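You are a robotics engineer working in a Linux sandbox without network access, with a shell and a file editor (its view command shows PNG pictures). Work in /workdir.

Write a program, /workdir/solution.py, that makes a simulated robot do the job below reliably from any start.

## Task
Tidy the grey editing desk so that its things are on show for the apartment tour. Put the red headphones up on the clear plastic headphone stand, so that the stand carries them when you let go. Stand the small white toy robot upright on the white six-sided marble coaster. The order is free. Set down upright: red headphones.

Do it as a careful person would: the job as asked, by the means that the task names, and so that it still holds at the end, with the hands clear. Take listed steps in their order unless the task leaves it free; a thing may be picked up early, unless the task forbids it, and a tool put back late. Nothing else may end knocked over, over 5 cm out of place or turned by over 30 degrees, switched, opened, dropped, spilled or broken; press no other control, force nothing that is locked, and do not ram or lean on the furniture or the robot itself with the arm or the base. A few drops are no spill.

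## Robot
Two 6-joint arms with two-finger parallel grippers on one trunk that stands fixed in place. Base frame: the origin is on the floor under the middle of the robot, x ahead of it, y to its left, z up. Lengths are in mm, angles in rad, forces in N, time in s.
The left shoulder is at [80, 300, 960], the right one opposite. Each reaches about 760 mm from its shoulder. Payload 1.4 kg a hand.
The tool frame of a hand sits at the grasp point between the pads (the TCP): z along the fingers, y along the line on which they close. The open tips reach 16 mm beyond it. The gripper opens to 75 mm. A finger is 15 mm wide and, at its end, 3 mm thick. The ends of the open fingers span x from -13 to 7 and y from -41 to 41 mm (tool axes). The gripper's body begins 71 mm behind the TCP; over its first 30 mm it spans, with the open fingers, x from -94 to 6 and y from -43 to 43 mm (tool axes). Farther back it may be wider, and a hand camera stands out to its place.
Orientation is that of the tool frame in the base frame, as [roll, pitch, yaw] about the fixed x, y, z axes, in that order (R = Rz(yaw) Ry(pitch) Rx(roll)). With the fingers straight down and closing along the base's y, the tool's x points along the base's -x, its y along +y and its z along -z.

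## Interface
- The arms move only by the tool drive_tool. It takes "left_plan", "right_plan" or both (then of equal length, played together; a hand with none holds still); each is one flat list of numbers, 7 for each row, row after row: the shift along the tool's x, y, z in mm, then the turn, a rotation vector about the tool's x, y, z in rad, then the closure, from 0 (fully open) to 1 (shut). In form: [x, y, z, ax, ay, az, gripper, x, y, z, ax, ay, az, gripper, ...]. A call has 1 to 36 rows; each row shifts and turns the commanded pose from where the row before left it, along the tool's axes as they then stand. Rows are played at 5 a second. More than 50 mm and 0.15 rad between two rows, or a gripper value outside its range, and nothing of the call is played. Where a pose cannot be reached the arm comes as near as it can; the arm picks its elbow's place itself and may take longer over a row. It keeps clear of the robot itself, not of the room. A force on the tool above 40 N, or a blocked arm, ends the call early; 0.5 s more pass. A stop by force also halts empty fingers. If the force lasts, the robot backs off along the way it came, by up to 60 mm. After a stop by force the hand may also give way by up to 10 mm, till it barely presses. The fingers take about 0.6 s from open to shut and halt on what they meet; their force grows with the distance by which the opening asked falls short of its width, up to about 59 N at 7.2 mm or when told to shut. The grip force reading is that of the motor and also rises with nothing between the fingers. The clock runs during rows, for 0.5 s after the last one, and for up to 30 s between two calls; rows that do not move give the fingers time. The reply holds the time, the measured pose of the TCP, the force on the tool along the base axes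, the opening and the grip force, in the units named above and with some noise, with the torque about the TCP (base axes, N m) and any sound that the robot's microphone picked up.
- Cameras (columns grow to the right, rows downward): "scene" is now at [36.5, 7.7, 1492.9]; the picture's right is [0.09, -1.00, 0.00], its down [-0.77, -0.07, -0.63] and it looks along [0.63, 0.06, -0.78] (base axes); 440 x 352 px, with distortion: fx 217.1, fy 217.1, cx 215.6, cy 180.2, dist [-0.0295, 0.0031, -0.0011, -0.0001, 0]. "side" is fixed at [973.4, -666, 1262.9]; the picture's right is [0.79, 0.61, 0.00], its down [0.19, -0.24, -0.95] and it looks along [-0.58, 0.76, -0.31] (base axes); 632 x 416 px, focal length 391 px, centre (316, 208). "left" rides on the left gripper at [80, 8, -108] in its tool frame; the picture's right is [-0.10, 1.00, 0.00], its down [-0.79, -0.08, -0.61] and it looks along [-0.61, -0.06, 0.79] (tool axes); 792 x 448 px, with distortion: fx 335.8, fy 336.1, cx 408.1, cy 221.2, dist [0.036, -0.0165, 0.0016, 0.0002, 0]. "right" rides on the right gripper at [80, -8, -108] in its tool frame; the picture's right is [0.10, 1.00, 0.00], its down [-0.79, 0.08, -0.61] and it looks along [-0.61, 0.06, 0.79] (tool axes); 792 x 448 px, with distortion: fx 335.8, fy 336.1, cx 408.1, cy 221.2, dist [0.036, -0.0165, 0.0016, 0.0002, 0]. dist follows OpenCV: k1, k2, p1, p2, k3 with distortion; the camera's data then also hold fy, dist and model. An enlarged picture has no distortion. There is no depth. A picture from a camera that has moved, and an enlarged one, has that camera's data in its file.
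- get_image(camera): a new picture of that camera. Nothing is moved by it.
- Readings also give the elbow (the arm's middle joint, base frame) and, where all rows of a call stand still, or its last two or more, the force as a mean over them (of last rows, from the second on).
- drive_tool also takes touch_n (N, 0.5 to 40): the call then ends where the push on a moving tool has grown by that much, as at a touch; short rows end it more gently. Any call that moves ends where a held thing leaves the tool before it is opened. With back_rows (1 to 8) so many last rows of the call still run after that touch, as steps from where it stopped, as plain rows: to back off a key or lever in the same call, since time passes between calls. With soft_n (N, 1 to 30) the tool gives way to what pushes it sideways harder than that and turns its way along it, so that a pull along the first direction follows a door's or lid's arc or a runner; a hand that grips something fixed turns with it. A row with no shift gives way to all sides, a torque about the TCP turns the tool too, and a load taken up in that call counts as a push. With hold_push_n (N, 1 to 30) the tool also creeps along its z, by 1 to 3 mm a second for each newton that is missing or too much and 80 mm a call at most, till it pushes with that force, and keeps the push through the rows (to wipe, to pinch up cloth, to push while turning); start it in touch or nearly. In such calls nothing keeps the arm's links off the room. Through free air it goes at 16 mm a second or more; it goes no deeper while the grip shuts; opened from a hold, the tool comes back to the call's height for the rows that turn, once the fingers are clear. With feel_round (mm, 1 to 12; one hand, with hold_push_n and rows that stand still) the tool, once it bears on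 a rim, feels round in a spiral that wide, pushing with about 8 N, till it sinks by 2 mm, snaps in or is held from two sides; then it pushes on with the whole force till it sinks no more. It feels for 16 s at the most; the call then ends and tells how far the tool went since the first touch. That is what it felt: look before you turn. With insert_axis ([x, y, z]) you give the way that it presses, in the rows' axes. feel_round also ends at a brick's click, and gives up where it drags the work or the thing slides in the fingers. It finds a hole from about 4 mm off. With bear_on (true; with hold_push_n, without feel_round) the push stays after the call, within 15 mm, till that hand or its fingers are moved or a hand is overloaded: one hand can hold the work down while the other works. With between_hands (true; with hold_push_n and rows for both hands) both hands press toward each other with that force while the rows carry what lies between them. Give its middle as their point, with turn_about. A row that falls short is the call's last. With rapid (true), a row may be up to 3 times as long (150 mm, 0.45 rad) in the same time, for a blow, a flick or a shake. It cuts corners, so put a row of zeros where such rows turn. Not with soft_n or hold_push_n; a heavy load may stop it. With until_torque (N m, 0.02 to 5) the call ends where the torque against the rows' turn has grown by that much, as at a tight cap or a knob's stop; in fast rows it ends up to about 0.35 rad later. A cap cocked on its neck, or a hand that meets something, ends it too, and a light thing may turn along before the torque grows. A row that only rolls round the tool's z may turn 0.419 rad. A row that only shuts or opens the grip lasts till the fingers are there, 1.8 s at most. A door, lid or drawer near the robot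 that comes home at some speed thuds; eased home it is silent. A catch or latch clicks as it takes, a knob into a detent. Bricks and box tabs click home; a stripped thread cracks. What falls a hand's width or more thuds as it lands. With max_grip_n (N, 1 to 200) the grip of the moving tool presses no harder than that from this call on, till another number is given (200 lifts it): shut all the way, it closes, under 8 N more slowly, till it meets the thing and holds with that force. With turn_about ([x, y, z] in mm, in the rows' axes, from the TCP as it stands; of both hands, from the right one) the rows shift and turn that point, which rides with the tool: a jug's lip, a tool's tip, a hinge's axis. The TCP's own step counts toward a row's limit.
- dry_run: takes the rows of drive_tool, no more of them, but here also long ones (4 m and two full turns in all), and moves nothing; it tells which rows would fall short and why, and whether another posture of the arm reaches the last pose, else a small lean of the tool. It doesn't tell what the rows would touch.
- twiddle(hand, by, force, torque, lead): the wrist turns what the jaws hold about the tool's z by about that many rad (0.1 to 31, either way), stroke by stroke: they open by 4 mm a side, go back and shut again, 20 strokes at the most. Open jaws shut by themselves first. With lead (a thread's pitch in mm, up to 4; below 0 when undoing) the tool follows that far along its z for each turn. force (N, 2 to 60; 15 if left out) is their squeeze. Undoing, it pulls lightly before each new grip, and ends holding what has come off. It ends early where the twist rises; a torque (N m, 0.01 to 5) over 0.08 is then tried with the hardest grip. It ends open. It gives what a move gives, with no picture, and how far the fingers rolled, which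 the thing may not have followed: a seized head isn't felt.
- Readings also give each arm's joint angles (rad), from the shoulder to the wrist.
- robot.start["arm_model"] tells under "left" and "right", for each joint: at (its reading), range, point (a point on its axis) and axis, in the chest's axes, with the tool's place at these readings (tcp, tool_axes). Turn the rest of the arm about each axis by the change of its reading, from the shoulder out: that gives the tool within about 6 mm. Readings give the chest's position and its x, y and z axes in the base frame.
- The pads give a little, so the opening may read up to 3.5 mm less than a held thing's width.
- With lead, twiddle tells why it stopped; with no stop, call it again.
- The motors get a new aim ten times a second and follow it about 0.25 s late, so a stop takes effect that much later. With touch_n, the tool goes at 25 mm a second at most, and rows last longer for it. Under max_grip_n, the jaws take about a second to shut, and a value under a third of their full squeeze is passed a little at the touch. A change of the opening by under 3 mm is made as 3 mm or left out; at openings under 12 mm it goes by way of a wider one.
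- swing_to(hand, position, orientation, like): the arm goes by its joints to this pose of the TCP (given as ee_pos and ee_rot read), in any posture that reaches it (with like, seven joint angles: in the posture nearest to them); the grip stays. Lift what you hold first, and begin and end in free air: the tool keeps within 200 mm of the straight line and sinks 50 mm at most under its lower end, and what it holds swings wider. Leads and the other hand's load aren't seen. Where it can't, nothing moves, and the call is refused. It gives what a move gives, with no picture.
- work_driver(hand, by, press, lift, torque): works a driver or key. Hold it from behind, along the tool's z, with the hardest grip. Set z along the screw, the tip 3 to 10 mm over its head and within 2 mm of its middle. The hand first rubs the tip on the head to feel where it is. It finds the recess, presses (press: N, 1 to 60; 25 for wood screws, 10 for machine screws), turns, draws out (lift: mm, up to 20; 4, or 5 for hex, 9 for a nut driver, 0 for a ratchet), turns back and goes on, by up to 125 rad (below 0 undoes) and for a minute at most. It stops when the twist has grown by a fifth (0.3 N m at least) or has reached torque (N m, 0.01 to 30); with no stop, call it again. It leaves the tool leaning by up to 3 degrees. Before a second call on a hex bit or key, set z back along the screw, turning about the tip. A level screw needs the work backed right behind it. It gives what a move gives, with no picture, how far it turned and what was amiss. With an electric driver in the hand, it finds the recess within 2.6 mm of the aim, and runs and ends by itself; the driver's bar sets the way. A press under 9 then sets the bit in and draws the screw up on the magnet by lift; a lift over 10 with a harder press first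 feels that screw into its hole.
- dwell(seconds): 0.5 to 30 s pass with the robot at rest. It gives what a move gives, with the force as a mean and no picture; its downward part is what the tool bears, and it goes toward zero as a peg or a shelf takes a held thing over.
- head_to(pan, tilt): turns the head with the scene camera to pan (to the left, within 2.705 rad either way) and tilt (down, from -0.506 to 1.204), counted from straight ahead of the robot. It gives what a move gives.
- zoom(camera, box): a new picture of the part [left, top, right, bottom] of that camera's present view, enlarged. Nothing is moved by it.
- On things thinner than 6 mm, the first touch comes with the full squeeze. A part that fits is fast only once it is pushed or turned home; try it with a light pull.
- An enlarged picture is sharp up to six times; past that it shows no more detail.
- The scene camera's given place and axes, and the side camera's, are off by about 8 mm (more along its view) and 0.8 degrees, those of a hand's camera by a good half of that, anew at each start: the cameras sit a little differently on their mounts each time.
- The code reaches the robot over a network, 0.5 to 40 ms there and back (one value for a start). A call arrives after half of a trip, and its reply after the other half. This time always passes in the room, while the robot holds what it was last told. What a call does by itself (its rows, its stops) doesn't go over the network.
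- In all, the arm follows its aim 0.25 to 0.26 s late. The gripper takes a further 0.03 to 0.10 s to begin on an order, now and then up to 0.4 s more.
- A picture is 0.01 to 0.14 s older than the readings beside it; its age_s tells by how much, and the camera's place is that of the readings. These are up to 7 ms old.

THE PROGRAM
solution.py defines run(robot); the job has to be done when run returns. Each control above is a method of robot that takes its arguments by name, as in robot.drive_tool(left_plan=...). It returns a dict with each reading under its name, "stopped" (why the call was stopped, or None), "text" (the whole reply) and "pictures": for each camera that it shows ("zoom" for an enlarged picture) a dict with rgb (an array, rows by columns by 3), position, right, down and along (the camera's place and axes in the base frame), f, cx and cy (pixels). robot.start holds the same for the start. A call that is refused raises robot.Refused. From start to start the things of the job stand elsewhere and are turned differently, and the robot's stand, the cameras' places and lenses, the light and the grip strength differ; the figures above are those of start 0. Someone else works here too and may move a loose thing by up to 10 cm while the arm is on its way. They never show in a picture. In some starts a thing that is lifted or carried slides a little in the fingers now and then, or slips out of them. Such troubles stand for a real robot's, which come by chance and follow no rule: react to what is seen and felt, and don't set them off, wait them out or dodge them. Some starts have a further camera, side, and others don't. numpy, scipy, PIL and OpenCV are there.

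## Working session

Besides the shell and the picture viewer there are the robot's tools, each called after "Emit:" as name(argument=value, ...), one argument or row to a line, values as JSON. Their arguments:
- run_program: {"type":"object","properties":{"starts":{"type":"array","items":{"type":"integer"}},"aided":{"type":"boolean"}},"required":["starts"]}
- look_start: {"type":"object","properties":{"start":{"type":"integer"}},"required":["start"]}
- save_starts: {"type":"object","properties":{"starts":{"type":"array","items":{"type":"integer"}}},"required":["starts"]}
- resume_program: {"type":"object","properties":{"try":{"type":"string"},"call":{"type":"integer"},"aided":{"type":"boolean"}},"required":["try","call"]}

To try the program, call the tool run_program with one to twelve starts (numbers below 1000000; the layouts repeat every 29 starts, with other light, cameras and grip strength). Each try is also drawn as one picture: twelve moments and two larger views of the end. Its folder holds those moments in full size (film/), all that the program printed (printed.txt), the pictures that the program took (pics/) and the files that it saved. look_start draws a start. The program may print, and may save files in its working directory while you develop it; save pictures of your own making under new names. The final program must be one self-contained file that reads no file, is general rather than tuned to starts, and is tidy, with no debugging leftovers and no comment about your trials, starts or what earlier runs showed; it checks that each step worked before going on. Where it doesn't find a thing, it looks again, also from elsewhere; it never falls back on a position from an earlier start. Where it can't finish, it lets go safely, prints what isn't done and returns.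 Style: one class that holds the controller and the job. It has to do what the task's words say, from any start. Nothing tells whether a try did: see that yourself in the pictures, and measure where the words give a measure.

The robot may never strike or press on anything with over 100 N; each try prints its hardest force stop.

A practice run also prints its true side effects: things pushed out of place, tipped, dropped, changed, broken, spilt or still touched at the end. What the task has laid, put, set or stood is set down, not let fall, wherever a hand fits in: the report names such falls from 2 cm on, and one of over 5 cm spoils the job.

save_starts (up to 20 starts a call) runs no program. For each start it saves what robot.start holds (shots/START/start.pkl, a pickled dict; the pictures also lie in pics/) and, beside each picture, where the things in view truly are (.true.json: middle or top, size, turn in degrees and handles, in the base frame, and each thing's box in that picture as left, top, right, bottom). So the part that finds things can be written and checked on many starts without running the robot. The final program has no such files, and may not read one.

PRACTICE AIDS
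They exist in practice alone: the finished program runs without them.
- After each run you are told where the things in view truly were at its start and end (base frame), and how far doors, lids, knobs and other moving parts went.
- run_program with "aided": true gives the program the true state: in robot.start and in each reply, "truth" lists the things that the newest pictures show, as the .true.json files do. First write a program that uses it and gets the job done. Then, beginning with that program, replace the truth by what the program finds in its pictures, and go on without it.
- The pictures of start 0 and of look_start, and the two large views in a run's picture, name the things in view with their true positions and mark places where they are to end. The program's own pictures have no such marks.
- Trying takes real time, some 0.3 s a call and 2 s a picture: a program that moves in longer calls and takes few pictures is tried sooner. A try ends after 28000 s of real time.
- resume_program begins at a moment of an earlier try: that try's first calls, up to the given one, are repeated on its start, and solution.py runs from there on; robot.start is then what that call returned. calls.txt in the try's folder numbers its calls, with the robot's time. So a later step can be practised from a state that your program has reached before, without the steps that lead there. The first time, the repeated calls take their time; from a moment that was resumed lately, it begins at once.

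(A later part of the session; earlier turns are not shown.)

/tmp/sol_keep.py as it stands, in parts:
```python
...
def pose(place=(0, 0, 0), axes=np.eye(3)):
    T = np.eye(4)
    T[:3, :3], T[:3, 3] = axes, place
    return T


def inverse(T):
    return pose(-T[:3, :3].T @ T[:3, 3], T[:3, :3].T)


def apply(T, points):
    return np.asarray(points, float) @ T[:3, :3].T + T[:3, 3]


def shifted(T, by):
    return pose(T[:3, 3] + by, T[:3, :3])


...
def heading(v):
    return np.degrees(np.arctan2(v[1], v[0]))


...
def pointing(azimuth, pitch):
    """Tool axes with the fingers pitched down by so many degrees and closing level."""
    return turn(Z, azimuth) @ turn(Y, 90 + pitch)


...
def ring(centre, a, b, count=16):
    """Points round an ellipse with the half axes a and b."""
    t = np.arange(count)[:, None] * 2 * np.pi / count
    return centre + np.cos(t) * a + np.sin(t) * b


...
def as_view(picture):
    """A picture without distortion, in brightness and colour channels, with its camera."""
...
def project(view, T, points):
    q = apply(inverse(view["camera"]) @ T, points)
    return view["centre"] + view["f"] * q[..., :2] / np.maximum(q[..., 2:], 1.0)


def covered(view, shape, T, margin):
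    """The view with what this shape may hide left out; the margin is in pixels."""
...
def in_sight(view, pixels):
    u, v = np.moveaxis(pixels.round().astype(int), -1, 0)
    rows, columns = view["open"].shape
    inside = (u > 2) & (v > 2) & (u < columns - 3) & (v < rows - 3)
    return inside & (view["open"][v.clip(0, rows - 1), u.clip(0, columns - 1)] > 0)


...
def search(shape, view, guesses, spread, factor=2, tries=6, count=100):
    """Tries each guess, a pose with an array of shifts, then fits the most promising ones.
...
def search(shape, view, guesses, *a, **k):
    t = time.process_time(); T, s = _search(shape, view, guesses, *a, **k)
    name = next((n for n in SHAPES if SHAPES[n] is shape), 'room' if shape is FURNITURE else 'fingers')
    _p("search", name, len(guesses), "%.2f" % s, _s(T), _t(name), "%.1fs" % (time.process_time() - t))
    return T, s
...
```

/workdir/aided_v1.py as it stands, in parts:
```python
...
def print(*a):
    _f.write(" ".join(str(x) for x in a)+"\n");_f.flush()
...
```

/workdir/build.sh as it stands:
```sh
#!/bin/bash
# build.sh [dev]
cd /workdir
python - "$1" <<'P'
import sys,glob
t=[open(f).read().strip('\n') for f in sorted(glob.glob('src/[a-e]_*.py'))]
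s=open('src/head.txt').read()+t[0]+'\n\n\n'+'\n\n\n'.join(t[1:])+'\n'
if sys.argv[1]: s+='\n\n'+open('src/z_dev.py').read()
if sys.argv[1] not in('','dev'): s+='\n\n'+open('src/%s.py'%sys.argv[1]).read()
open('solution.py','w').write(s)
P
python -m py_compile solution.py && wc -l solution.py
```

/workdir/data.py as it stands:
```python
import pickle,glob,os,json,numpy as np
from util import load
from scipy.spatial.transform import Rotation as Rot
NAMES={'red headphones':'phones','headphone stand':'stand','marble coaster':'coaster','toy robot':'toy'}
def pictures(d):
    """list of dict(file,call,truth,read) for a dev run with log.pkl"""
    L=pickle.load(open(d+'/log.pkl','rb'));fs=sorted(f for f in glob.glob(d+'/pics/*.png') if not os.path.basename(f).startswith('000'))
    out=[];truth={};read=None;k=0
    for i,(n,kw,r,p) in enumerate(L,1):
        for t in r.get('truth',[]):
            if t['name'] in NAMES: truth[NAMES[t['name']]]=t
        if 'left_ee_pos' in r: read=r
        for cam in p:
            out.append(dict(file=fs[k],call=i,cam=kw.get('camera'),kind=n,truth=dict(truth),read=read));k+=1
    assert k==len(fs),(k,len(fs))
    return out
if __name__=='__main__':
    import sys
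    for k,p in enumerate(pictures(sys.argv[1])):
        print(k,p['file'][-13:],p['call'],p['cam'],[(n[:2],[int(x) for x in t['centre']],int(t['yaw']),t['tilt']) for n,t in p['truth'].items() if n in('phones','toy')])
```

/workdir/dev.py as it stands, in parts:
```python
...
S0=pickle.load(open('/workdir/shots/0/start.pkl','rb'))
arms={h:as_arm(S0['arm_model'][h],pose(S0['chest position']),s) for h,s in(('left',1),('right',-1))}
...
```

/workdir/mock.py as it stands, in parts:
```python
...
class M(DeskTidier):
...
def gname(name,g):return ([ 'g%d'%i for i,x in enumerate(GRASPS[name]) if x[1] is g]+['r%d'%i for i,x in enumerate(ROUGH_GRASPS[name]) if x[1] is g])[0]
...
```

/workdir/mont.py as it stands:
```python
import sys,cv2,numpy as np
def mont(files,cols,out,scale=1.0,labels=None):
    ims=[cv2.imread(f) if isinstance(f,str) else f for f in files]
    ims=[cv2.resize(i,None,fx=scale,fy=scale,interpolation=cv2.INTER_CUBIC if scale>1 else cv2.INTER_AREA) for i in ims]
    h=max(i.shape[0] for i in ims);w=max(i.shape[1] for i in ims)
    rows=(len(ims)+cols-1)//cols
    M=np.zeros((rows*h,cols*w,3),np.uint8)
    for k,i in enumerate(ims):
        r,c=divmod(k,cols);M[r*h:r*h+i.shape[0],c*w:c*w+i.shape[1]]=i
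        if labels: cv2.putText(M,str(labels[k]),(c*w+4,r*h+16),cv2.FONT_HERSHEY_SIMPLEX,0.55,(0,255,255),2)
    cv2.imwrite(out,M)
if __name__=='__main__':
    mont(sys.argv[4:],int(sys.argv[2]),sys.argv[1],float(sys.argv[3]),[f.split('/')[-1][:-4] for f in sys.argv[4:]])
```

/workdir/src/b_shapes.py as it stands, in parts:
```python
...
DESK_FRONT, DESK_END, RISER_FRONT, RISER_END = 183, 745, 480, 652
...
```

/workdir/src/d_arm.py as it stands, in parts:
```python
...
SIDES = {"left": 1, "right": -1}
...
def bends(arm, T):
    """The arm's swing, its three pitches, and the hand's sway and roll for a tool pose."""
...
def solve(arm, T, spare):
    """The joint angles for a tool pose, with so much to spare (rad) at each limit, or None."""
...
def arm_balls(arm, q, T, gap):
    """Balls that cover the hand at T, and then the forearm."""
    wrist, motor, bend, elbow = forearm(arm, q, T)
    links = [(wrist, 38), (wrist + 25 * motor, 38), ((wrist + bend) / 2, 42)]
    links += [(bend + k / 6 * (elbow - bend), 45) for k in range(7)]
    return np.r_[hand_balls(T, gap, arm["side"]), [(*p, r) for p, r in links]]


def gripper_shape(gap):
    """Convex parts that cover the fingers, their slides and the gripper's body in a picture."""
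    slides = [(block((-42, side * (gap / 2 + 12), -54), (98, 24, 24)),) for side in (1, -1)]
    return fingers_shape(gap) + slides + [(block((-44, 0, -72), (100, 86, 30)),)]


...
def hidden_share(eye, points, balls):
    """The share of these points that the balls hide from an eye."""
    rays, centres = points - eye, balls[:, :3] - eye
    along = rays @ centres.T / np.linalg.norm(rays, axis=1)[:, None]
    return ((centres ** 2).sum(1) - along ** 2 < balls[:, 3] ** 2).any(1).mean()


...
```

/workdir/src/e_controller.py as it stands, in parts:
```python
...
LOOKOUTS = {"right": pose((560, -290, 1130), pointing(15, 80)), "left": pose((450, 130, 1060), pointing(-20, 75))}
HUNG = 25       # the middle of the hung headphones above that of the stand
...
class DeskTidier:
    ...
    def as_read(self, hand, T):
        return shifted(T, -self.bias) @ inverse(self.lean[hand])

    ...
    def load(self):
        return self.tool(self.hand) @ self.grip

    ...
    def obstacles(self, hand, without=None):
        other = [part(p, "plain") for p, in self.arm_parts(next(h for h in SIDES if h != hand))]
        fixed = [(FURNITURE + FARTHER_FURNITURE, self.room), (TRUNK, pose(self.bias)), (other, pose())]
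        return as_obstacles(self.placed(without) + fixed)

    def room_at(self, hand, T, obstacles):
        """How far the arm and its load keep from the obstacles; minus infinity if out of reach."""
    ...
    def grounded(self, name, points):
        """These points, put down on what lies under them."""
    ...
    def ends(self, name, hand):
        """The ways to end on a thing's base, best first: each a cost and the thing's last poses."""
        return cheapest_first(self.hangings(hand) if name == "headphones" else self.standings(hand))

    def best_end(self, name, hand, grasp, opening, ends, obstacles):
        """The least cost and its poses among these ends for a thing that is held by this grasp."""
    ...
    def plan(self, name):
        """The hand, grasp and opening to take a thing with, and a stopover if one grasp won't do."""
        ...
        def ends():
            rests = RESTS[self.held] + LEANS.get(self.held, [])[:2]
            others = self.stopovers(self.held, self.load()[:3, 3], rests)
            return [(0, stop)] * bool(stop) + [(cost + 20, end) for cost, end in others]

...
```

View /workdir/v/a.png

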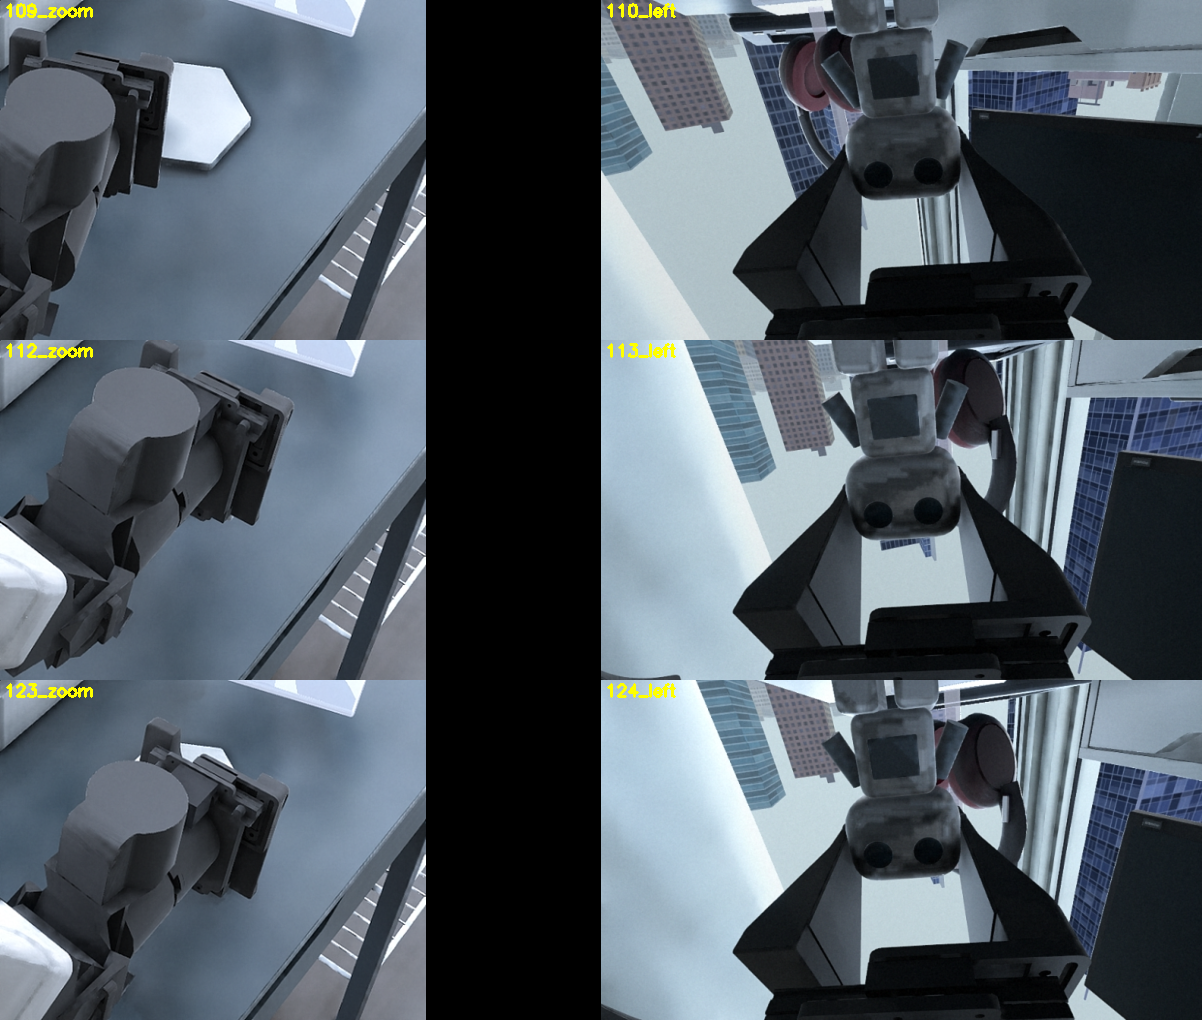

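```bash
cd /workdir; cat > st2.py <<'P'
import glob,pickle,numpy as np
n=0
for d in sorted(glob.glob('runs/0*')):
    try: L=pickle.load(open(d+'/log.pkl','rb'))
    except Exception as e: continue
    last={}; has=False
    for i,e in enumerate(L):
        r=e[2] if len(e)>2 and isinstance(e[2],dict) else None
        if not r or 'truth' not in r: continue
        has=True
        for t in r['truth']:
            c=np.array(t.get('centre',t.get('middle',[0,0,0])),float)
            if 'left_ee_pos' not in r: continue
            dist=min(np.linalg.norm(c-r[h+'_ee_pos']) for h in('left','right'))
            if t['name'] in last:
                c0,d0,i0=last[t['name']]
                if np.linalg.norm(c-c0)>12 and min(dist,d0)>130 and abs(c[2]-c0[2])<8:
                    print(d,i0,i,t['name'],c0,c,'dist %.0f %.0f'%(d0,dist))
            last[t['name']]=(c,dist,i)
    n+=has
print(n)
P
python st2.py | cut -c1-170 | tail -40
```

```text
runs/020_start17 197 197 wide video plug [308. 380. 764.] [378. 397. 764.] dist 223 232
runs/020_start17 197 200 wide video plug [378. 397. 764.] [308. 380. 764.] dist 232 223
runs/020_start17 200 200 wide video plug [308. 380. 764.] [378. 397. 764.] dist 223 232
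runs/020_start17 200 203 wide video plug [378. 397. 764.] [308. 380. 764.] dist 232 223
runs/020_start17 203 203 wide video plug [308. 380. 764.] [378. 397. 764.] dist 223 232
runs/020_start17 203 206 wide video plug [378. 397. 764.] [308. 380. 764.] dist 232 223
runs/020_start17 206 206 wide video plug [308. 380. 764.] [378. 397. 764.] dist 223 232
runs/020_start17 206 209 wide video plug [378. 397. 764.] [308. 380. 764.] dist 232 223
runs/020_start17 209 209 wide video plug [308. 380. 764.] [378. 397. 764.] dist 223 232
runs/020_start17 209 210 wide video plug [378. 397. 764.] [308. 380. 764.] dist 232 223
runs/020_start17 210 210 wide video plug [308. 380. 764.] [378. 397. 764.] dist 223 232
runs/020_start17 210 211 wide video plug [378. 397. 764.] [308. 380. 764.] dist 232 223
runs/020_start17 211 211 wide video plug [308. 380. 764.] [378. 397. 764.] dist 223 232
runs/020_start17 211 212 wide video plug [378. 397. 764.] [308. 380. 764.] dist 232 223
runs/020_start17 212 212 wide video plug [308. 380. 764.] [378. 397. 764.] dist 223 232
runs/020_start17 212 213 wide video plug [378. 397. 764.] [308. 380. 764.] dist 232 223
runs/020_start17 213 213 wide video plug [308. 380. 764.] [378. 397. 764.] dist 223 232
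runs/020_start17 213 216 wide video plug [378. 397. 764.] [308. 380. 764.] dist 232 223
runs/020_start17 216 216 wide video plug [308. 380. 764.] [378. 397. 764.] dist 223 232
runs/020_start17 216 217 wide video plug [378. 397. 764.] [308. 380. 764.] dist 232 223
runs/020_start17 217 217 wide video plug [308. 380. 764.] [378. 397. 764.] dist 223 232
runs/020_start17 217 218 wide video plug [378. 397. 764.] [308. 380. 764.] dist 232 223
runs/020_start17 218 218 wide video plug [308. 380. 764.] [378. 397. 764.] dist 223 232
runs/020_start22 117 117 wide video plug [344. 416. 764.] [413. 432. 764.] dist 231 252
runs/020_start22 117 119 wide video plug [413. 432. 764.] [344. 416. 764.] dist 252 232
runs/020_start22 119 119 wide video plug [344. 416. 764.] [413. 432. 764.] dist 232 252
runs/020_start22 119 121 wide video plug [413. 432. 764.] [344. 416. 764.] dist 252 232
runs/020_start22 121 121 wide video plug [344. 416. 764.] [413. 432. 764.] dist 232 252
runs/020_start22 121 122 wide video plug [413. 432. 764.] [344. 416. 764.] dist 252 232
runs/020_start22 122 122 wide video plug [344. 416. 764.] [413. 432. 764.] dist 232 252
runs/020_start22 122 123 wide video plug [413. 432. 764.] [344. 416. 764.] dist 252 232
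runs/020_start22 123 123 wide video plug [344. 416. 764.] [413. 432. 764.] dist 232 252
runs/020_start22 123 124 wide video plug [413. 432. 764.] [344. 416. 764.] dist 252 232
runs/020_start22 124 124 wide video plug [344. 416. 764.] [413. 432. 764.] dist 232 252
runs/020_start22 124 125 wide video plug [413. 432. 764.] [344. 416. 764.] dist 252 232
runs/020_start22 125 125 wide video plug [344. 416. 764.] [413. 432. 764.] dist 232 252
runs/020_start22 125 128 wide video plug [413. 432. 764.] [344. 416. 764.] dist 252 232
runs/020_start22 128 128 wide video plug [344. 416. 764.] [413. 432. 764.] dist 232 252
runs/020_start22 128 131 wide video plug [413. 432. 764.] [344. 416. 764.] dist 252 232
79
```

```bash
cd /workdir; python st2.py | grep -v plug | cut -c1-170 | tail -20
```

```text
runs/005_start9 21 24 marble coaster [ 584. -122.  765.] [ 648. -168.  765.] dist 285 191
runs/005_start9 24 28 marble coaster [ 648. -168.  765.] [ 658. -181.  765.] dist 191 222
runs/007_start1 31 33 headphone stand [ 661. -215.  880.] [ 686. -210.  880.] dist 143 145
runs/007_start1 33 34 headphone stand [ 686. -210.  880.] [ 709. -205.  880.] dist 145 148
runs/007_start10 37 39 red headphones [449.  -1. 798.] [483. -28. 798.] dist 131 145
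runs/007_start5 32 34 headphone stand [ 792. -249.  880.] [ 809. -240.  880.] dist 154 149
79
```

```bash
cd /workdir; cat > st3.py <<'P'
import glob,re,numpy as np,collections
R=collections.defaultdict(list)
for d in sorted(glob.glob('runs/01[6-9]_*')+glob.glob('runs/020_*')):
    for l in open(d+'/dev.txt'):
        m=re.search(r'search (stand|coaster) (\d+) ([\d.]+) \[(.*?)\].*TRUE \[(.*?)\]',l)
        if m:
            p=np.array(m[4].split(),float);t=np.array(m[5].split(),float)
            R[m[1],int(m[2]),np.linalg.norm((p-t)[:2])<35].append(float(m[3]))
for k in sorted(R): print(k,len(R[k]),np.percentile(R[k],[0,10,50,90,100]).round(2))
P
python st3.py; awk '$1>=20 && $1<=42' runs/020_start1/dev.txt | sed 's/  */ /g; s/\[ /[/g' | grep -v 'search headph'| cut -c1-170
```

```text
('coaster', 6, np.False_) 18 [0.   0.09 0.29 0.44 0.68]
('coaster', 6, np.True_) 13 [0.   0.23 0.51 0.74 0.88]
('coaster', 18, np.False_) 26 [0.33 0.34 0.4  0.46 0.96]
('coaster', 18, np.True_) 34 [0.7  0.92 0.96 0.97 0.97]
('stand', 18, np.False_) 20 [0.1  0.13 0.3  0.49 0.61]
('stand', 18, np.True_) 60 [0.   0.29 0.5  0.68 0.8 ]
('stand', 54, np.False_) 12 [0.3  0.34 0.52 0.84 0.87]
('stand', 54, np.True_) 32 [0.65 0.8  0.88 0.9  0.92]
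 20 drive right 1 t=22 [438.1 -5.2 824. ] F [3.6, 1.9, -1.1] gap 75.0 
 20 sight right headphones 12 10
 21 search fingers 4 0.67 [6.1 -3.4 -5.1] yaw 0 tilt 0.4 0.1s
 21 -> [451.5 94.7 795. ] yaw 49 tilt 101.0 bias [0.5 29. -4. ] lean [4.3 -0.5 0.4] mount 0.72
 22 drive right 4 t=24 [437.8 -0.8 798.7] F [1.9, -0.1, 1.6] gap 75.0 
 23 drive right 2 t=25 [429.6 -0.4 785. ] F [-3.5, -2.2, 1.0] gap 75.0 
 24 drive right 1 t=26 [431.8 -0.7 785.5] F [2.5, 0.5, 0.2] gap 75.0 
 25 drive right 4 t=28 [432.4 0.7 785. ] F [4.4, 0.9, 0.2] gap 31.2 
 25 STALE stand [89. 14. 0.]
 25 draw_clear
 26 drive right 4 t=29 [426. -7.4 795.1] F [-8.5, -4.4, -2.1] gap 31.2 load [445.4 87. 800.3] yaw 49 tilt 100.9 TRUE [457. 53. 798.] yaw 42 tilt 100 
 27 drive right 3 t=30 [435.9 -4.7 811. ] F [2.2, 0.7, -4.2] gap 31.2 load [455.5 89.5 818.3] yaw 49 tilt 99.6 TRUE [466. 56. 815.] yaw 42 tilt 99 
 27 carry
 27 watch
 28 -> 19.6
 28 come_down
 29 drive right 8 t=33 [507.9 -96.1 855.6] F [9.6, 5.4, -4.1] gap 31.0 load [537.5 -18.9 867.7] yaw 53 tilt 70.2 TRUE [521. -30. 843.] yaw 53 tilt 67 
 29 watch
 30 confirm stand
 30 search stand 18 0.20 [807.9 -213.2 880.2] yaw 135 tilt 0.4 TRUE [660. -215. 880.] yaw -68 tilt 0 0.1s
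 30 search stand 0 0.00 None TRUE [660. -215. 880.] yaw -68 tilt 0 0.0s
 30 -> False stand [773.7 -191.7 878.2] yaw 93 tilt 0.3 TRUE [660. -215. 880.] yaw -68 tilt 0
 30 -> 8.3
 31 drive right 9 t=36 [587.3 -177.6 901.5] F [2.9, 1.2, -1.7] gap 31.0 load [609.2 -101.6 890.2] yaw 67 tilt 33.5 TRUE [591. -111. 868.] yaw 67 tilt 40 
 31 watch
 32 confirm stand
 32 search stand 18 0.18 [813.2 -208.6 880.3] yaw 138 tilt 0.4 TRUE [660. -215. 880.] yaw -68 tilt 0 0.1s
 32 search stand 0 0.00 None TRUE [660. -215. 880.] yaw -68 tilt 0 0.0s
 32 -> False stand [773.7 -191.7 878.2] yaw 93 tilt 0.3 TRUE [660. -215. 880.] yaw -68 tilt 0
 32 -> 9.4
 33 drive right 9 t=39 [663.5 -251.9 937.3] F [-9.5, -0.5, -0.1] gap 31.0 load [695.8 -184.2 898.2] yaw 77 tilt 4.2 TRUE [679. -194. 874.] yaw 77 tilt 9 
 33 watch
 34 confirm stand
 34 search stand 18 0.10 [803.7 -201. 880. ] yaw 110 tilt 0.5 TRUE [710. -235. 880.] yaw -70 tilt 0 0.1s
 34 search stand 0 0.00 None TRUE [710. -235. 880.] yaw -70 tilt 0 0.0s
 34 -> False stand [773.7 -191.7 878.2] yaw 93 tilt 0.3 TRUE [710. -235. 880.] yaw -70 tilt 0
 34 locate stand
 34 confirm stand
 35 search stand 18 0.10 [772.5 -193.2 880.2] yaw 42 tilt 1.8 TRUE [710. -235. 880.] yaw -70 tilt 0 0.1s
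 35 search stand 0 0.00 None TRUE [710. -235. 880.] yaw -70 tilt 0 0.0s
 35 -> False stand [773.7 -191.7 878.2] yaw 93 tilt 0.3 TRUE [710. -235. 880.] yaw -70 tilt 0
 36 search stand 54 0.53 [1002.8 -33.7 879.7] yaw 22 tilt 0.3 TRUE [710. -235. 880.] yaw -70 tilt 0 0.7s
 36 search stand 0 0.00 None TRUE [710. -235. 880.] yaw -70 tilt 0 0.0s
 36 confirm stand
 37 search stand 18 0.43 [1003.5 -29.3 880. ] yaw 44 tilt 2.3 TRUE [710. -235. 880.] yaw -70 tilt 0 0.1s
 37 search stand 0 0.00 None TRUE [710. -235. 880.] yaw -70 tilt 0 0.0s
 37 -> False stand None TRUE [710. -235. 880.] yaw -70 tilt 0
 38 search stand 54 0.40 [636.4 458.6 980. ] yaw 132 tilt 0.8 TRUE [710. -235. 880.] yaw -70 tilt 0 0.6s
 38 search stand 0 0.00 None TRUE [710. -235. 880.] yaw -70 tilt 0 0.0s
 39 search stand 54 0.65 [732.5 -225.9 879.9] yaw 109 tilt 0.4 TRUE [710. -235. 880.] yaw -70 tilt 0 0.6s
 39 search stand 0 0.00 None TRUE [710. -235. 880.] yaw -70 tilt 0 0.0s
 39 confirm stand
 40 search stand 18 0.64 [733.6 -226. 879. ] yaw 109 tilt 0.3 TRUE [711. -235. 880.] yaw -70 tilt 0 0.1s
 40 search stand 0 0.00 None TRUE [711. -235. 880.] yaw -70 tilt 0 0.0s
 40 -> True stand [733.6 -226. 879.1] yaw 109 tilt 0.4 TRUE [711. -235. 880.] yaw -70 tilt 0
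 40 -> 52.8
 41 drive right 5 t=44 [610.1 -292.5 980.3] F [7.2, 0.8, -5.7] gap 31.0 load [639.6 -220. 928. ] yaw 86 tilt 0.8 TRUE [624. -234. 917.] yaw 86 tilt 1 
 41 watch
 42 confirm stand
 42 -> True stand [736.3 -225.5 878.5] yaw 110 tilt 0.3 TRUE [713. -234. 880.] yaw -70 tilt 0
 42 -> 3.9
 42 -> [628.7 -220.1 932.1] yaw 86 tilt 0.0 > [733.6 -226. 904.1] yaw 86 tilt 0.0
 42 hang
```

```bash
cd /workdir; cat mock.py; cat mc.py; cat ed.py
```

```text
from dev import *
import sys,copy
N={'red headphones':'headphones','headphone stand':'stand','marble coaster':'coaster','toy robot':'toy'}
def layout(s):
    T={}
    for f in glob.glob(f'shots/{s}/pics/*.true.json'):
        for t in json.load(open(f))['things']:
            if t['name'] in N:T[N[t['name']]]=truthT(t)
    return T
class R:
    Refused=KeyError
    start=S0
class M(DeskTidier):
    def __init__(s,n):
        R.start=copy.copy(S0);super().__init__(R)
        s.things=layout(n);off=s.things['headphones'][:3,3]-(425,28,794)
        s.room=pose((off[0],off[1],0),turn(Z,-45));s.scene={'camera':pose((36,0,1493))}
        for h in SIDES:s.put(h,PARKS[h])
    def put(s,h,T):
        T=s.as_read(h,T);q=solve(s.arms[h],T,-.05);s.reading[h+'_ee_pos']=T[:3,3];s.reading[h+'_ee_rot']=Rotation.from_matrix(T[:3,:3]).as_euler('xyz')
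        s.reading[h+'_joint angles']=np.insert(q,2,0)
    def go(s,h,T):
        t=time.time();p=s.route(h,T);ob=s.obstacles(h)
        s.out+=' | %d/%d %.1fs'%(milestones(p)[-1],apart(p[0],p[-1]),time.time()-t)
        if s.held:s.out+=' top %d'%max((P@s.grip)[2,3] for P in p)
        s.put(h,T)
    def drive(s,h,poses,*a,**k):s.put(h,poses[-1]);s.out+=' down%d'%s.load()[2,3]
    def job(s,name):
        s.out=''
        for rnd in range(4):
            t=time.time();h,g,o,stop=s.plan(name)
            s.out+=' %s %s %s%.1fs'%(h,gname(name,g),'STOP ' if stop is not None else '',time.time()-t)
            G=s.things[name]@g;s.go(h,s.approach(h,G)[0]);s.hand,s.held,s.grip=h,name,inverse(g);s.things.pop(name)
            s.reading[h+'_finger_gap']=o
            s.put(h,shifted(G,30*Z-10*G[:3,2]*(1,1,0)));s.come_down()
            c,end=s.best_end(name,h,g,o,s.ends(name,h) if stop is None else [(0,stop)],s.obstacles(h))
            if end is None: s.out+=' NOGOAL';return
            B=s.things[BASES[name]][:3,3];goal=end[-1]
            s.out+=' cost %.1f az %d off %d tilt %d'%(c,heading((goal@g)[:3,2]),np.linalg.norm((goal[:3,3]-B)[:2]),tilt(goal))
            if len(end)>2:s.out+=' yaw %d>%d lift %d'%(heading(end[0][:3,0]),heading(goal[:3,0]),end[0][2,3]-goal[2,3]+.5)
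            s.go(h,end[0]@g);s.held=None;s.things[name]=goal;s.reading[h+'_finger_gap']=75
            s.put(h,goal@g@pose(-75*Z));s.go(h,s.as_seen(h,PARKS[h]))
            if stop is None:return
        s.out+=' !! loops'
def gname(name,g):return ([ 'g%d'%i for i,x in enumerate(GRASPS[name]) if x[1] is g]+['r%d'%i for i,x in enumerate(ROUGH_GRASPS[name]) if x[1] is g])[0]
if __name__=='__main__':
    for n in range(29):
        m=M(n)
        for name in BASES:
            try:m.job(name)
            except RuntimeError as e:m.out+=' !! %s'%e
            print(n,name[:3],m.out)
from mock import *
import collections
what=sys.argv[1];N_=int(sys.argv[2]);seed=int(sys.argv[3]) if len(sys.argv)>3 else 0
rng=np.random.default_rng(seed);res=collections.Counter()
k=0
while k<N_:
    n=int(rng.integers(29));m=M(n);m.bias=rng.normal(0,1,3)*(12,5,4)
    d=np.zeros(3)
    if what!='none':
        a=rng.uniform(0,6.28);d=rng.uniform(40,100)*np.array([np.cos(a),np.sin(a),0]);T=m.things[what]
        T=shifted(turned(T,Z,rng.uniform(-20,20),T[:3,3]),d)
        T[2,3]=m.grounded(what,T[None,:3,3])[0,2]+RESTS[what][0][1]
        P=apply(T,np.concatenate([p[0] for p in SHAPES[what]]));r=apply(inverse(m.room),P)
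        if r[:,1].min()<DESK_FRONT+5 or r[:,0].max()>DESK_END:continue
        others=as_obstacles([(FURNITURE[1:]+FARTHER_FURNITURE,m.room)]+[(SHAPES[o],X_) for o,X_ in m.things.items() if o!=what])
        if clearance(np.c_[P+(0,0,5),np.zeros(len(P))],others)<3:continue
        if what=='toy' and (r[:,1].min()<RISER_FRONT):continue
        m.things[what]=T
    k+=1
    for name in BASES:
        if what!='none' and what not in(name,BASES[name]):
            m.things[name]=shifted(m.things[BASES[name]],(HUNG if name=='headphones' else STOOD)*Z);continue
        try:m.job(name)
        except RuntimeError as e:m.out+=' !! %s'%e
        bad='!!' in m.out or 'NOGOAL' in m.out
        res[name,'bad' if bad else ' '.join(w for w in m.out.split() if w in('left','right','STOP') or w[0]=='g' or w[0]=='r' and w[1].isdigit())]+=1
        if bad:print(n,name,d[:2],'bias',m.bias,m.things.get(what,pose())[:3,3],m.out[-120:]);break
for k_,v in sorted(res.items()):print(k_,v)
class Ed:
    def __init__(s,p='/workdir/src/e_controller.py'):s.p=p;s.s=open(p).read()
    def rep(s,a,b):
        assert s.s.count(a)==1,(s.s.count(a),a)
        s.s=s.s.replace(a,b)
    def fn(s,name,text):
        import re
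        m=re.search(r'^( *)def %s\(.*?(?=^\1def |^\1# ---|^def |^class |\Z)'%name,s.s,re.S|re.M);assert m,name
        tail=m.group(0)[len(m.group(0).rstrip('\n')):]
        s.s=s.s[:m.start()]+(text.strip('\n')+tail if text.strip() else '')+s.s[m.end():]
    def save(s):open(s.p,'w').write(s.s)
```

```bash
cd /workdir; cp -r src src_019; ./build.sh; cat dev.py | head -30; cat > t20.py <<'P'
from mock import *
def hid(m,h,T):
    q=solve(m.arms[h],m.as_read(h,T),0)
    pts=apply(m.things['coaster'],ring(5*Z,54*X,54*Y,24))
    return hidden_share(m.scene['camera'][:3,3],pts,arm_balls(m.arms[h],q,T,53))
rng=np.random.default_rng(0)
for k in range(58):
    n=k%29;m=M(n);m.things['headphones']=shifted(m.things['stand'],HUNG*Z)
    h,g,o,stop=m.plan('toy')
    if k>=29:
        a=rng.uniform(0,6.28);d=rng.uniform(40,100)*np.array([np.cos(a),np.sin(a),0]);m.things['coaster']=shifted(m.things['coaster'],d)
    m.things.pop('toy');ob=m.obstacles(h);E=m.ends('toy',h)
    c,end=m.best_end('toy',h,g,o,E,ob)
    if end is None: print(n,'none');continue
    alt=[]
    for e in E[:200]:
        cc,ee=m.best_end('toy',h,g,o,[e],ob)
        if ee is not None: x=hid(m,h,shifted(ee[-1],18*Z)@g);alt.append((cc+12*x*x,cc,x,heading((ee[-1]@g)[:3,2])))
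    print(n,h,gname('toy',g),m.things['coaster'][:2,3].round(),'cost %.1f az %d hid %.2f'%(c,heading((end[-1]@g)[:3,2]),hid(m,h,shifted(end[-1],18*Z)@g)),'| alt cost %.1f hid %.2f az %d'%min(alt)[1:])
P
export OMP_NUM_THREADS=1 OPENBLAS_NUM_THREADS=1; python t20.py
```

```text
1396 solution.py
import numpy as np,cv2,glob,pickle,json,time,os
for _f in sorted(glob.glob('/workdir/src/[a-e]_*.py')): exec(compile(open(_f).read(),_f,'exec'))
from util import load
from data import pictures
from mont import mont
np.set_printoptions(precision=1,suppress=True,linewidth=200)
def V(f):
    p=load(f);v=as_view(p);v['file']=f
    v['bgr']=np.clip(np.exp(np.dstack([v['image'][...,0]-(v['image'][...,1]+v['image'][...,2])/3+k for k in (v['image'][...,2],0,v['image'][...,1])]))-25,0,255).astype(np.uint8)
    return v
def truthT(t,sign=1): return pose(t['centre'],turn(Z,t['yaw'])@turn(X,sign*t['tilt']))
COL=[(255,255,255),(0,255,0),(0,255,0),(0,255,255),(0,255,0),(255,0,255),(0,0,255),(0,128,255),(255,255,0),(255,0,0)]
def draw(v,items,s=2,crop=True,size=None,count=400,gamma=0.8,text=None):
    im=cv2.resize((255*(v['bgr']/255.)**gamma).astype(np.uint8),None,fx=s,fy=s,interpolation=cv2.INTER_CUBIC);allp=[]
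    im[cv2.resize(v['open'],None,fx=s,fy=s,interpolation=cv2.INTER_NEAREST)==0,0]=160
    for shape,T in items:
        pl,n,r=outline(shape,T,v,count);px=(project(v,T,pl)+.5)*s-.5;allp.append(px)
        for q,k in zip(px,r):
            if np.abs(q).max()<1e4:cv2.circle(im,tuple(int(round(x*8)) for x in q),7,COL[k],-1,cv2.LINE_AA,3)
    if crop and allp and len(np.concatenate(allp)):
        q=np.concatenate(allp);c=(q.min(0)+q.max(0))/2;h=(q.max(0)-q.min(0)).max()/2+15*s
        a=np.maximum(c-h,0).astype(int);b=np.maximum(c+h,a+10).astype(int);cr=im[a[1]:b[1],a[0]:b[0]]
        if cr.size:im=cr
    if size:k=size/max(im.shape[:2]);im=cv2.resize(im,None,fx=k,fy=k,interpolation=cv2.INTER_AREA if k<1 else cv2.INTER_CUBIC)
    if text:cv2.putText(im,text,(3,14),0,0.45,(0,0,0),3);cv2.putText(im,text,(3,14),0,0.45,(0,255,255),1)
    return im
def dT(A,B):
    d=difference(A,B);d[3:]=np.degrees(d[3:]);return d
S0=pickle.load(open('/workdir/shots/0/start.pkl','rb'))
arms={h:as_arm(S0['arm_model'][h],pose(S0['chest position']),s) for h,s in(('left',1),('right',-1))}
0 left g4 [ 695. -104.] cost 2.4 az -20 hid 0.58 | alt cost 2.5 hid 0.42 az -30
1 left g0 [566. -80.] cost 0.0 az -40 hid 0.29 | alt cost 0.0 hid 0.29 az -40
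2 left g0 [648. -78.] cost 0.0 az -30 hid 0.33 | alt cost 0.6 hid 0.25 az -40
3 left g4 [ 599. -214.] cost 1.1 az -40 hid 0.50 | alt cost 1.2 hid 0.38 az -50
4 left g0 [655. -56.] cost 0.0 az -30 hid 0.25 | alt cost 0.0 hid 0.21 az -40
5 left g2 [ 622. -130.] cost 0.0 az -40 hid 0.33 | alt cost 0.1 hid 0.25 az -50
6 left g0 [643. -89.] cost 0.0 az -30 hid 0.38 | alt cost 0.0 hid 0.21 az -40
7 left g0 [ 571. -121.] cost 0.0 az -40 hid 0.33 | alt cost 0.4 hid 0.21 az -70
8 left g0 [619. -76.] cost 0.0 az -30 hid 0.38 | alt cost 0.0 hid 0.21 az -40
9 left g0 [ 584. -122.] cost 0.0 az -40 hid 0.33 | alt cost 0.4 hid 0.21 az -70
10 left g0 [ 536. -134.] cost 0.0 az -40 hid 0.42 | alt cost 0.0 hid 0.29 az -50
11 left g0 [ 619. -107.] cost 0.0 az -40 hid 0.21 | alt cost 0.0 hid 0.21 az -40
12 left g0 [ 571. -125.] cost 0.0 az -40 hid 0.38 | alt cost 0.1 hid 0.25 az -50
13 left g0 [ 624. -105.] cost 0.0 az -40 hid 0.25 | alt cost 0.0 hid 0.25 az -40
14 left g2 [673. -92.] cost 0.6 az -30 hid 0.42 | alt cost 0.6 hid 0.42 az -30
15 left g0 [652. -95.] cost 0.3 az -30 hid 0.42 | alt cost 0.4 hid 0.21 az -40
16 left g0 [626. -66.] cost 0.0 az -30 hid 0.33 | alt cost 0.0 hid 0.21 az -40
17 left g0 [ 581. -183.] cost 0.2 az -40 hid 0.42 | alt cost 0.3 hid 0.25 az -50
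18 left g0 [ 588. -102.] cost 0.0 az -40 hid 0.29 | alt cost 0.5 hid 0.21 az -70Traceback (most recent call last):
  File "/workdir/t20.py", line 19, in <module>
    print(n,h,gname('toy',g),m.things['coaster'][:2,3].round(),'cost %.1f az %d hid %.2f'%(c,heading((end[-1]@g)[:3,2]),hid(m,h,shifted(end[-1],18*Z)@g)),'| alt cost %.1f hid %.2f az %d'%min(alt)[1:])
                                                                                                                                                                                           ~~~^^^^^
ValueError: min() iterable argument is empty
```

```bash
cd /workdir; sed -i 's/for k in range(58):/for k in range(19,88):/; s/^    print(n,h,gname/    if alt:print(n,h,gname/' t20.py; export OMP_NUM_THREADS=1 OPENBLAS_NUM_THREADS=1; python t20.py | awk '{ if ($0 ~ /hid 0\.[5-9]|hid 1|none/) print }'
```

```text
2 none
3 left g4 [ 533. -266.] cost 0.5 az -50 hid 0.50 | alt cost 0.7 hid 0.33 az -60
13 none
16 none
19 none
20 left g4 [ 587. -211.] cost 0.4 az -40 hid 0.50 | alt cost 0.8 hid 0.29 az -60
23 none
24 none
0 left g4 [700. -61.] cost 4.2 az -10 hid 0.79 | alt cost 4.2 hid 0.79 az -10
2 none
4 left g0 [685.  36.] cost 3.0 az 9 hid 0.83 | alt cost 4.5 hid 0.71 az 0
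14 none
16 none
17 none
19 none
20 none
22 none
23 left g0 [669.  45.] cost 2.3 az 9 hid 0.83 | alt cost 3.2 hid 0.67 az 0
0 none
```

```bash
cd /workdir; for d in runs/01[2-9]_*; do n=$(grep -c -E '^ *[0-9]+ {5,}locate' $d/dev.txt); [ "$n" != 0 ] && echo $d $n; done; grep -h -B1 -A0 -E '^ *[0-9]+ {5,}locate' runs/01[2-9]_*/dev.txt | cut -c1-140 | head -20; cat t14.py | head -50
```

```text
runs/012_start24
from mock import *
from multiprocessing import Pool
def one(n):
    out=''
    for piv,tw in ((12,0),(24,0),(36,0),(0,12),(0,24),(24,24),(36,12)):
        m=M(n);name='headphones';h,g,o,_=m.plan(name) if not out else keep;keep=(h,g,o,_)
        H=m.things.pop(name);G=shifted(H@g,70*Z);H=shifted(H,70*Z)
        for ax,a in((G[:3,1],piv),(G[:3,0],tw)):H=min((turned(H,ax,s*a,G[:3,3]) for s in(1,-1)),key=lambda T:T[2,3])
        m.hand,m.held,m.grip=h,name,inverse(G)@H;m.put(h,G);m.reading[h+'_finger_gap']=30
        c,end=m.best_end(name,h,inverse(m.grip),30,m.ends(name,h),m.obstacles(h))
        c2,end=m.best_end(name,h,inverse(m.grip),30,m.stopovers(name,H[:3,3],RESTS[name]+LEANS[name][:2]),m.obstacles(h))
        out+=' %d/%d: %4.1f %4.1f |'%(piv,tw,c,c2)
    return '%2d %s'%(n,gname(name,g))+out
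with Pool(2) as p:print('\n'.join(p.map(one,range(0,29))))grep: runs/012_start24/dev.txt: No such file or directory
```

```bash
cd /workdir; cat > t21.py <<'P'
from mock import *
m=M(9)
for h in LOOKOUTS:
    T=LOOKOUTS[h];a=m.arms[h]
    print(h,solve(a,T,0.02),bends(a,T).round(2),(a['at']+a['senses']*(bends(a,T)-a['bends'])).round(2),m.room_at(h,T,m.obstacles(h)))
np.set_printoptions(precision=2);print(a['range'])
for h in SIDES:
  a=m.arms[h]
  for z in (1000,1040,1080,1120):
    print(h,z,[(x,[p for p in range(40,101,10) if solve(a,pose((x,SIDES[h]*250,z),pointing(-SIDES[h]*15,p)),0.1) is not None]) for x in(350,420,490,560)])
P
python t21.py; grep -l "outlooks\|travel right" runs/01[2-9]*/dev.txt | wc -l
```

```text
right None [ 0.  -0.8  0.2  2.   0.  -0.2] [ 0.   0.8  0.4  1.8  1.5 -0.2] -inf
left None [-0.4 -0.8  0.2  1.9  0.  -0.1] [0.4 0.8 0.4 1.7 1.6 0.1] -inf
[[-2.58 -1.54  0.03 -1.54  0.03 -2.06]
 [ 3.02  2.06  3.05  1.54  3.11  2.06]]
left 1000 [(350, [40, 50, 60, 70, 80, 90]), (420, [40, 50, 60, 70, 80]), (490, [40, 50, 60, 70]), (560, [40, 50, 60])]
left 1040 [(350, [40, 50, 60, 70, 80]), (420, [40, 50, 60, 70]), (490, [40, 50, 60, 70]), (560, [40, 50, 60])]
left 1080 [(350, [40, 50, 60, 70]), (420, [40, 50, 60, 70]), (490, [40, 50, 60]), (560, [40, 50])]
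left 1120 [(350, [40, 50, 60]), (420, [40, 50, 60]), (490, [40, 50]), (560, [40])]
right 1000 [(350, [40, 50, 60, 70, 80, 90]), (420, [40, 50, 60, 70, 80]), (490, [40, 50, 60, 70]), (560, [40, 50, 60])]
right 1040 [(350, [40, 50, 60, 70, 80]), (420, [40, 50, 60, 70]), (490, [40, 50, 60, 70]), (560, [40, 50, 60])]
right 1080 [(350, [40, 50, 60, 70]), (420, [40, 50, 60, 70]), (490, [40, 50, 60]), (560, [40, 50])]
right 1120 [(350, [40, 50, 60]), (420, [40, 50, 60]), (490, [40, 50]), (560, [40])]
48
```

```bash
cd /workdir; cat > t21.py <<'P'
from mock import *
ms=[M(n) for n in (0,9,17,24)]
for m in ms:m.things['headphones']=shifted(m.things['stand'],HUNG*Z)
m=ms[0]
grid=np.mgrid[-60:DESK_END:20,DESK_FRONT:620:20,0:1].reshape(3,-1).T
spots=m.grounded('toy',apply(m.room,grid))+30*Z
cov={}
for h in SIDES:
    v=as_view(S0['pictures'][h]);R.start=S0
    given=inverse(pose(S0[h+'_ee_pos'],Rotation.from_euler('xyz',S0[h+'_ee_rot']).as_matrix()))@v['camera']
    out=[]
    for x,y,z,az,p in itertools.product((350,420,490),(-350,-280,-200) if h=='right' else (100,200,300),(1000,1040,1080),(0,15,30,45) if h=='right' else (0,-15,-30,-45),(60,70,80)):
        T=pose((x,y,z),pointing(az,p))
        if solve(m.arms[h],T,0.12) is None:continue
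        fr=min(k.room_at(h,T,k.obstacles(h)) for k in ms)
        if fr<45:continue
        w=covered(dict(v,camera=T@given),gripper_shape(75),T,5)
        ok=in_sight(w,project(w,pose(),spots))&(np.linalg.norm(spots-w['camera'][:3,3],axis=1)<620)
        out.append((ok.mean(),(x,y,z,az,p),fr,ok))
    out.sort(key=lambda e:-e[0]);cov[h]=out
    for o in out[:4]:print(h,'%.2f'%o[0],o[1],'%.0f'%o[2])
best=sorted((((a[3]|b[3]).mean()+0.2*(a[0]+b[0]),(a[3]|b[3]).mean(),a[1],b[1],a[2],b[2]) for a in cov['left'] for b in cov['right']),key=lambda e:-e[0])
for b in best[:6]:print(b)
P
python t21.py
```

```text
left 0.51 (350, 100, 1000, 0, 70) 66
left 0.50 (350, 100, 1000, 0, 60) 49
left 0.50 (350, 100, 1040, 0, 70) 106
left 0.50 (420, 100, 1000, 0, 70) 130
right 0.67 (420, -200, 1000, 45, 70) 80
right 0.67 (350, -200, 1000, 45, 60) 90
right 0.66 (420, -200, 1040, 45, 70) 86
right 0.65 (350, -200, 1000, 45, 70) 98
(np.float64(1.048558758314856), np.float64(0.8203991130820399), (350, 200, 1000, 0, 70), (350, -200, 1000, 45, 70), 66.125244140625, 98.38058471679688)
(np.float64(1.0441241685144125), np.float64(0.8203991130820399), (350, 200, 1040, 0, 70), (350, -200, 1000, 45, 70), 106.125244140625, 98.38058471679688)
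(np.float64(1.043680709534368), np.float64(0.8093126385809313), (350, 100, 1040, 0, 70), (350, -200, 1000, 45, 60), 106.125244140625, 90.48330688476562)
(np.float64(1.0432372505543237), np.float64(0.8126385809312638), (350, 100, 1040, 0, 70), (350, -200, 1000, 45, 70), 106.125244140625, 98.38058471679688)
(np.float64(1.0425720620842571), np.float64(0.8215077605321508), (350, 200, 1000, 0, 60), (350, -200, 1000, 45, 70), 48.71797180175781, 98.38058471679688)
(np.float64(1.041019955654102), np.float64(0.8104212860310421), (350, 100, 1000, 0, 60), (350, -200, 1000, 45, 70), 48.71797180175781, 98.38058471679688)
```

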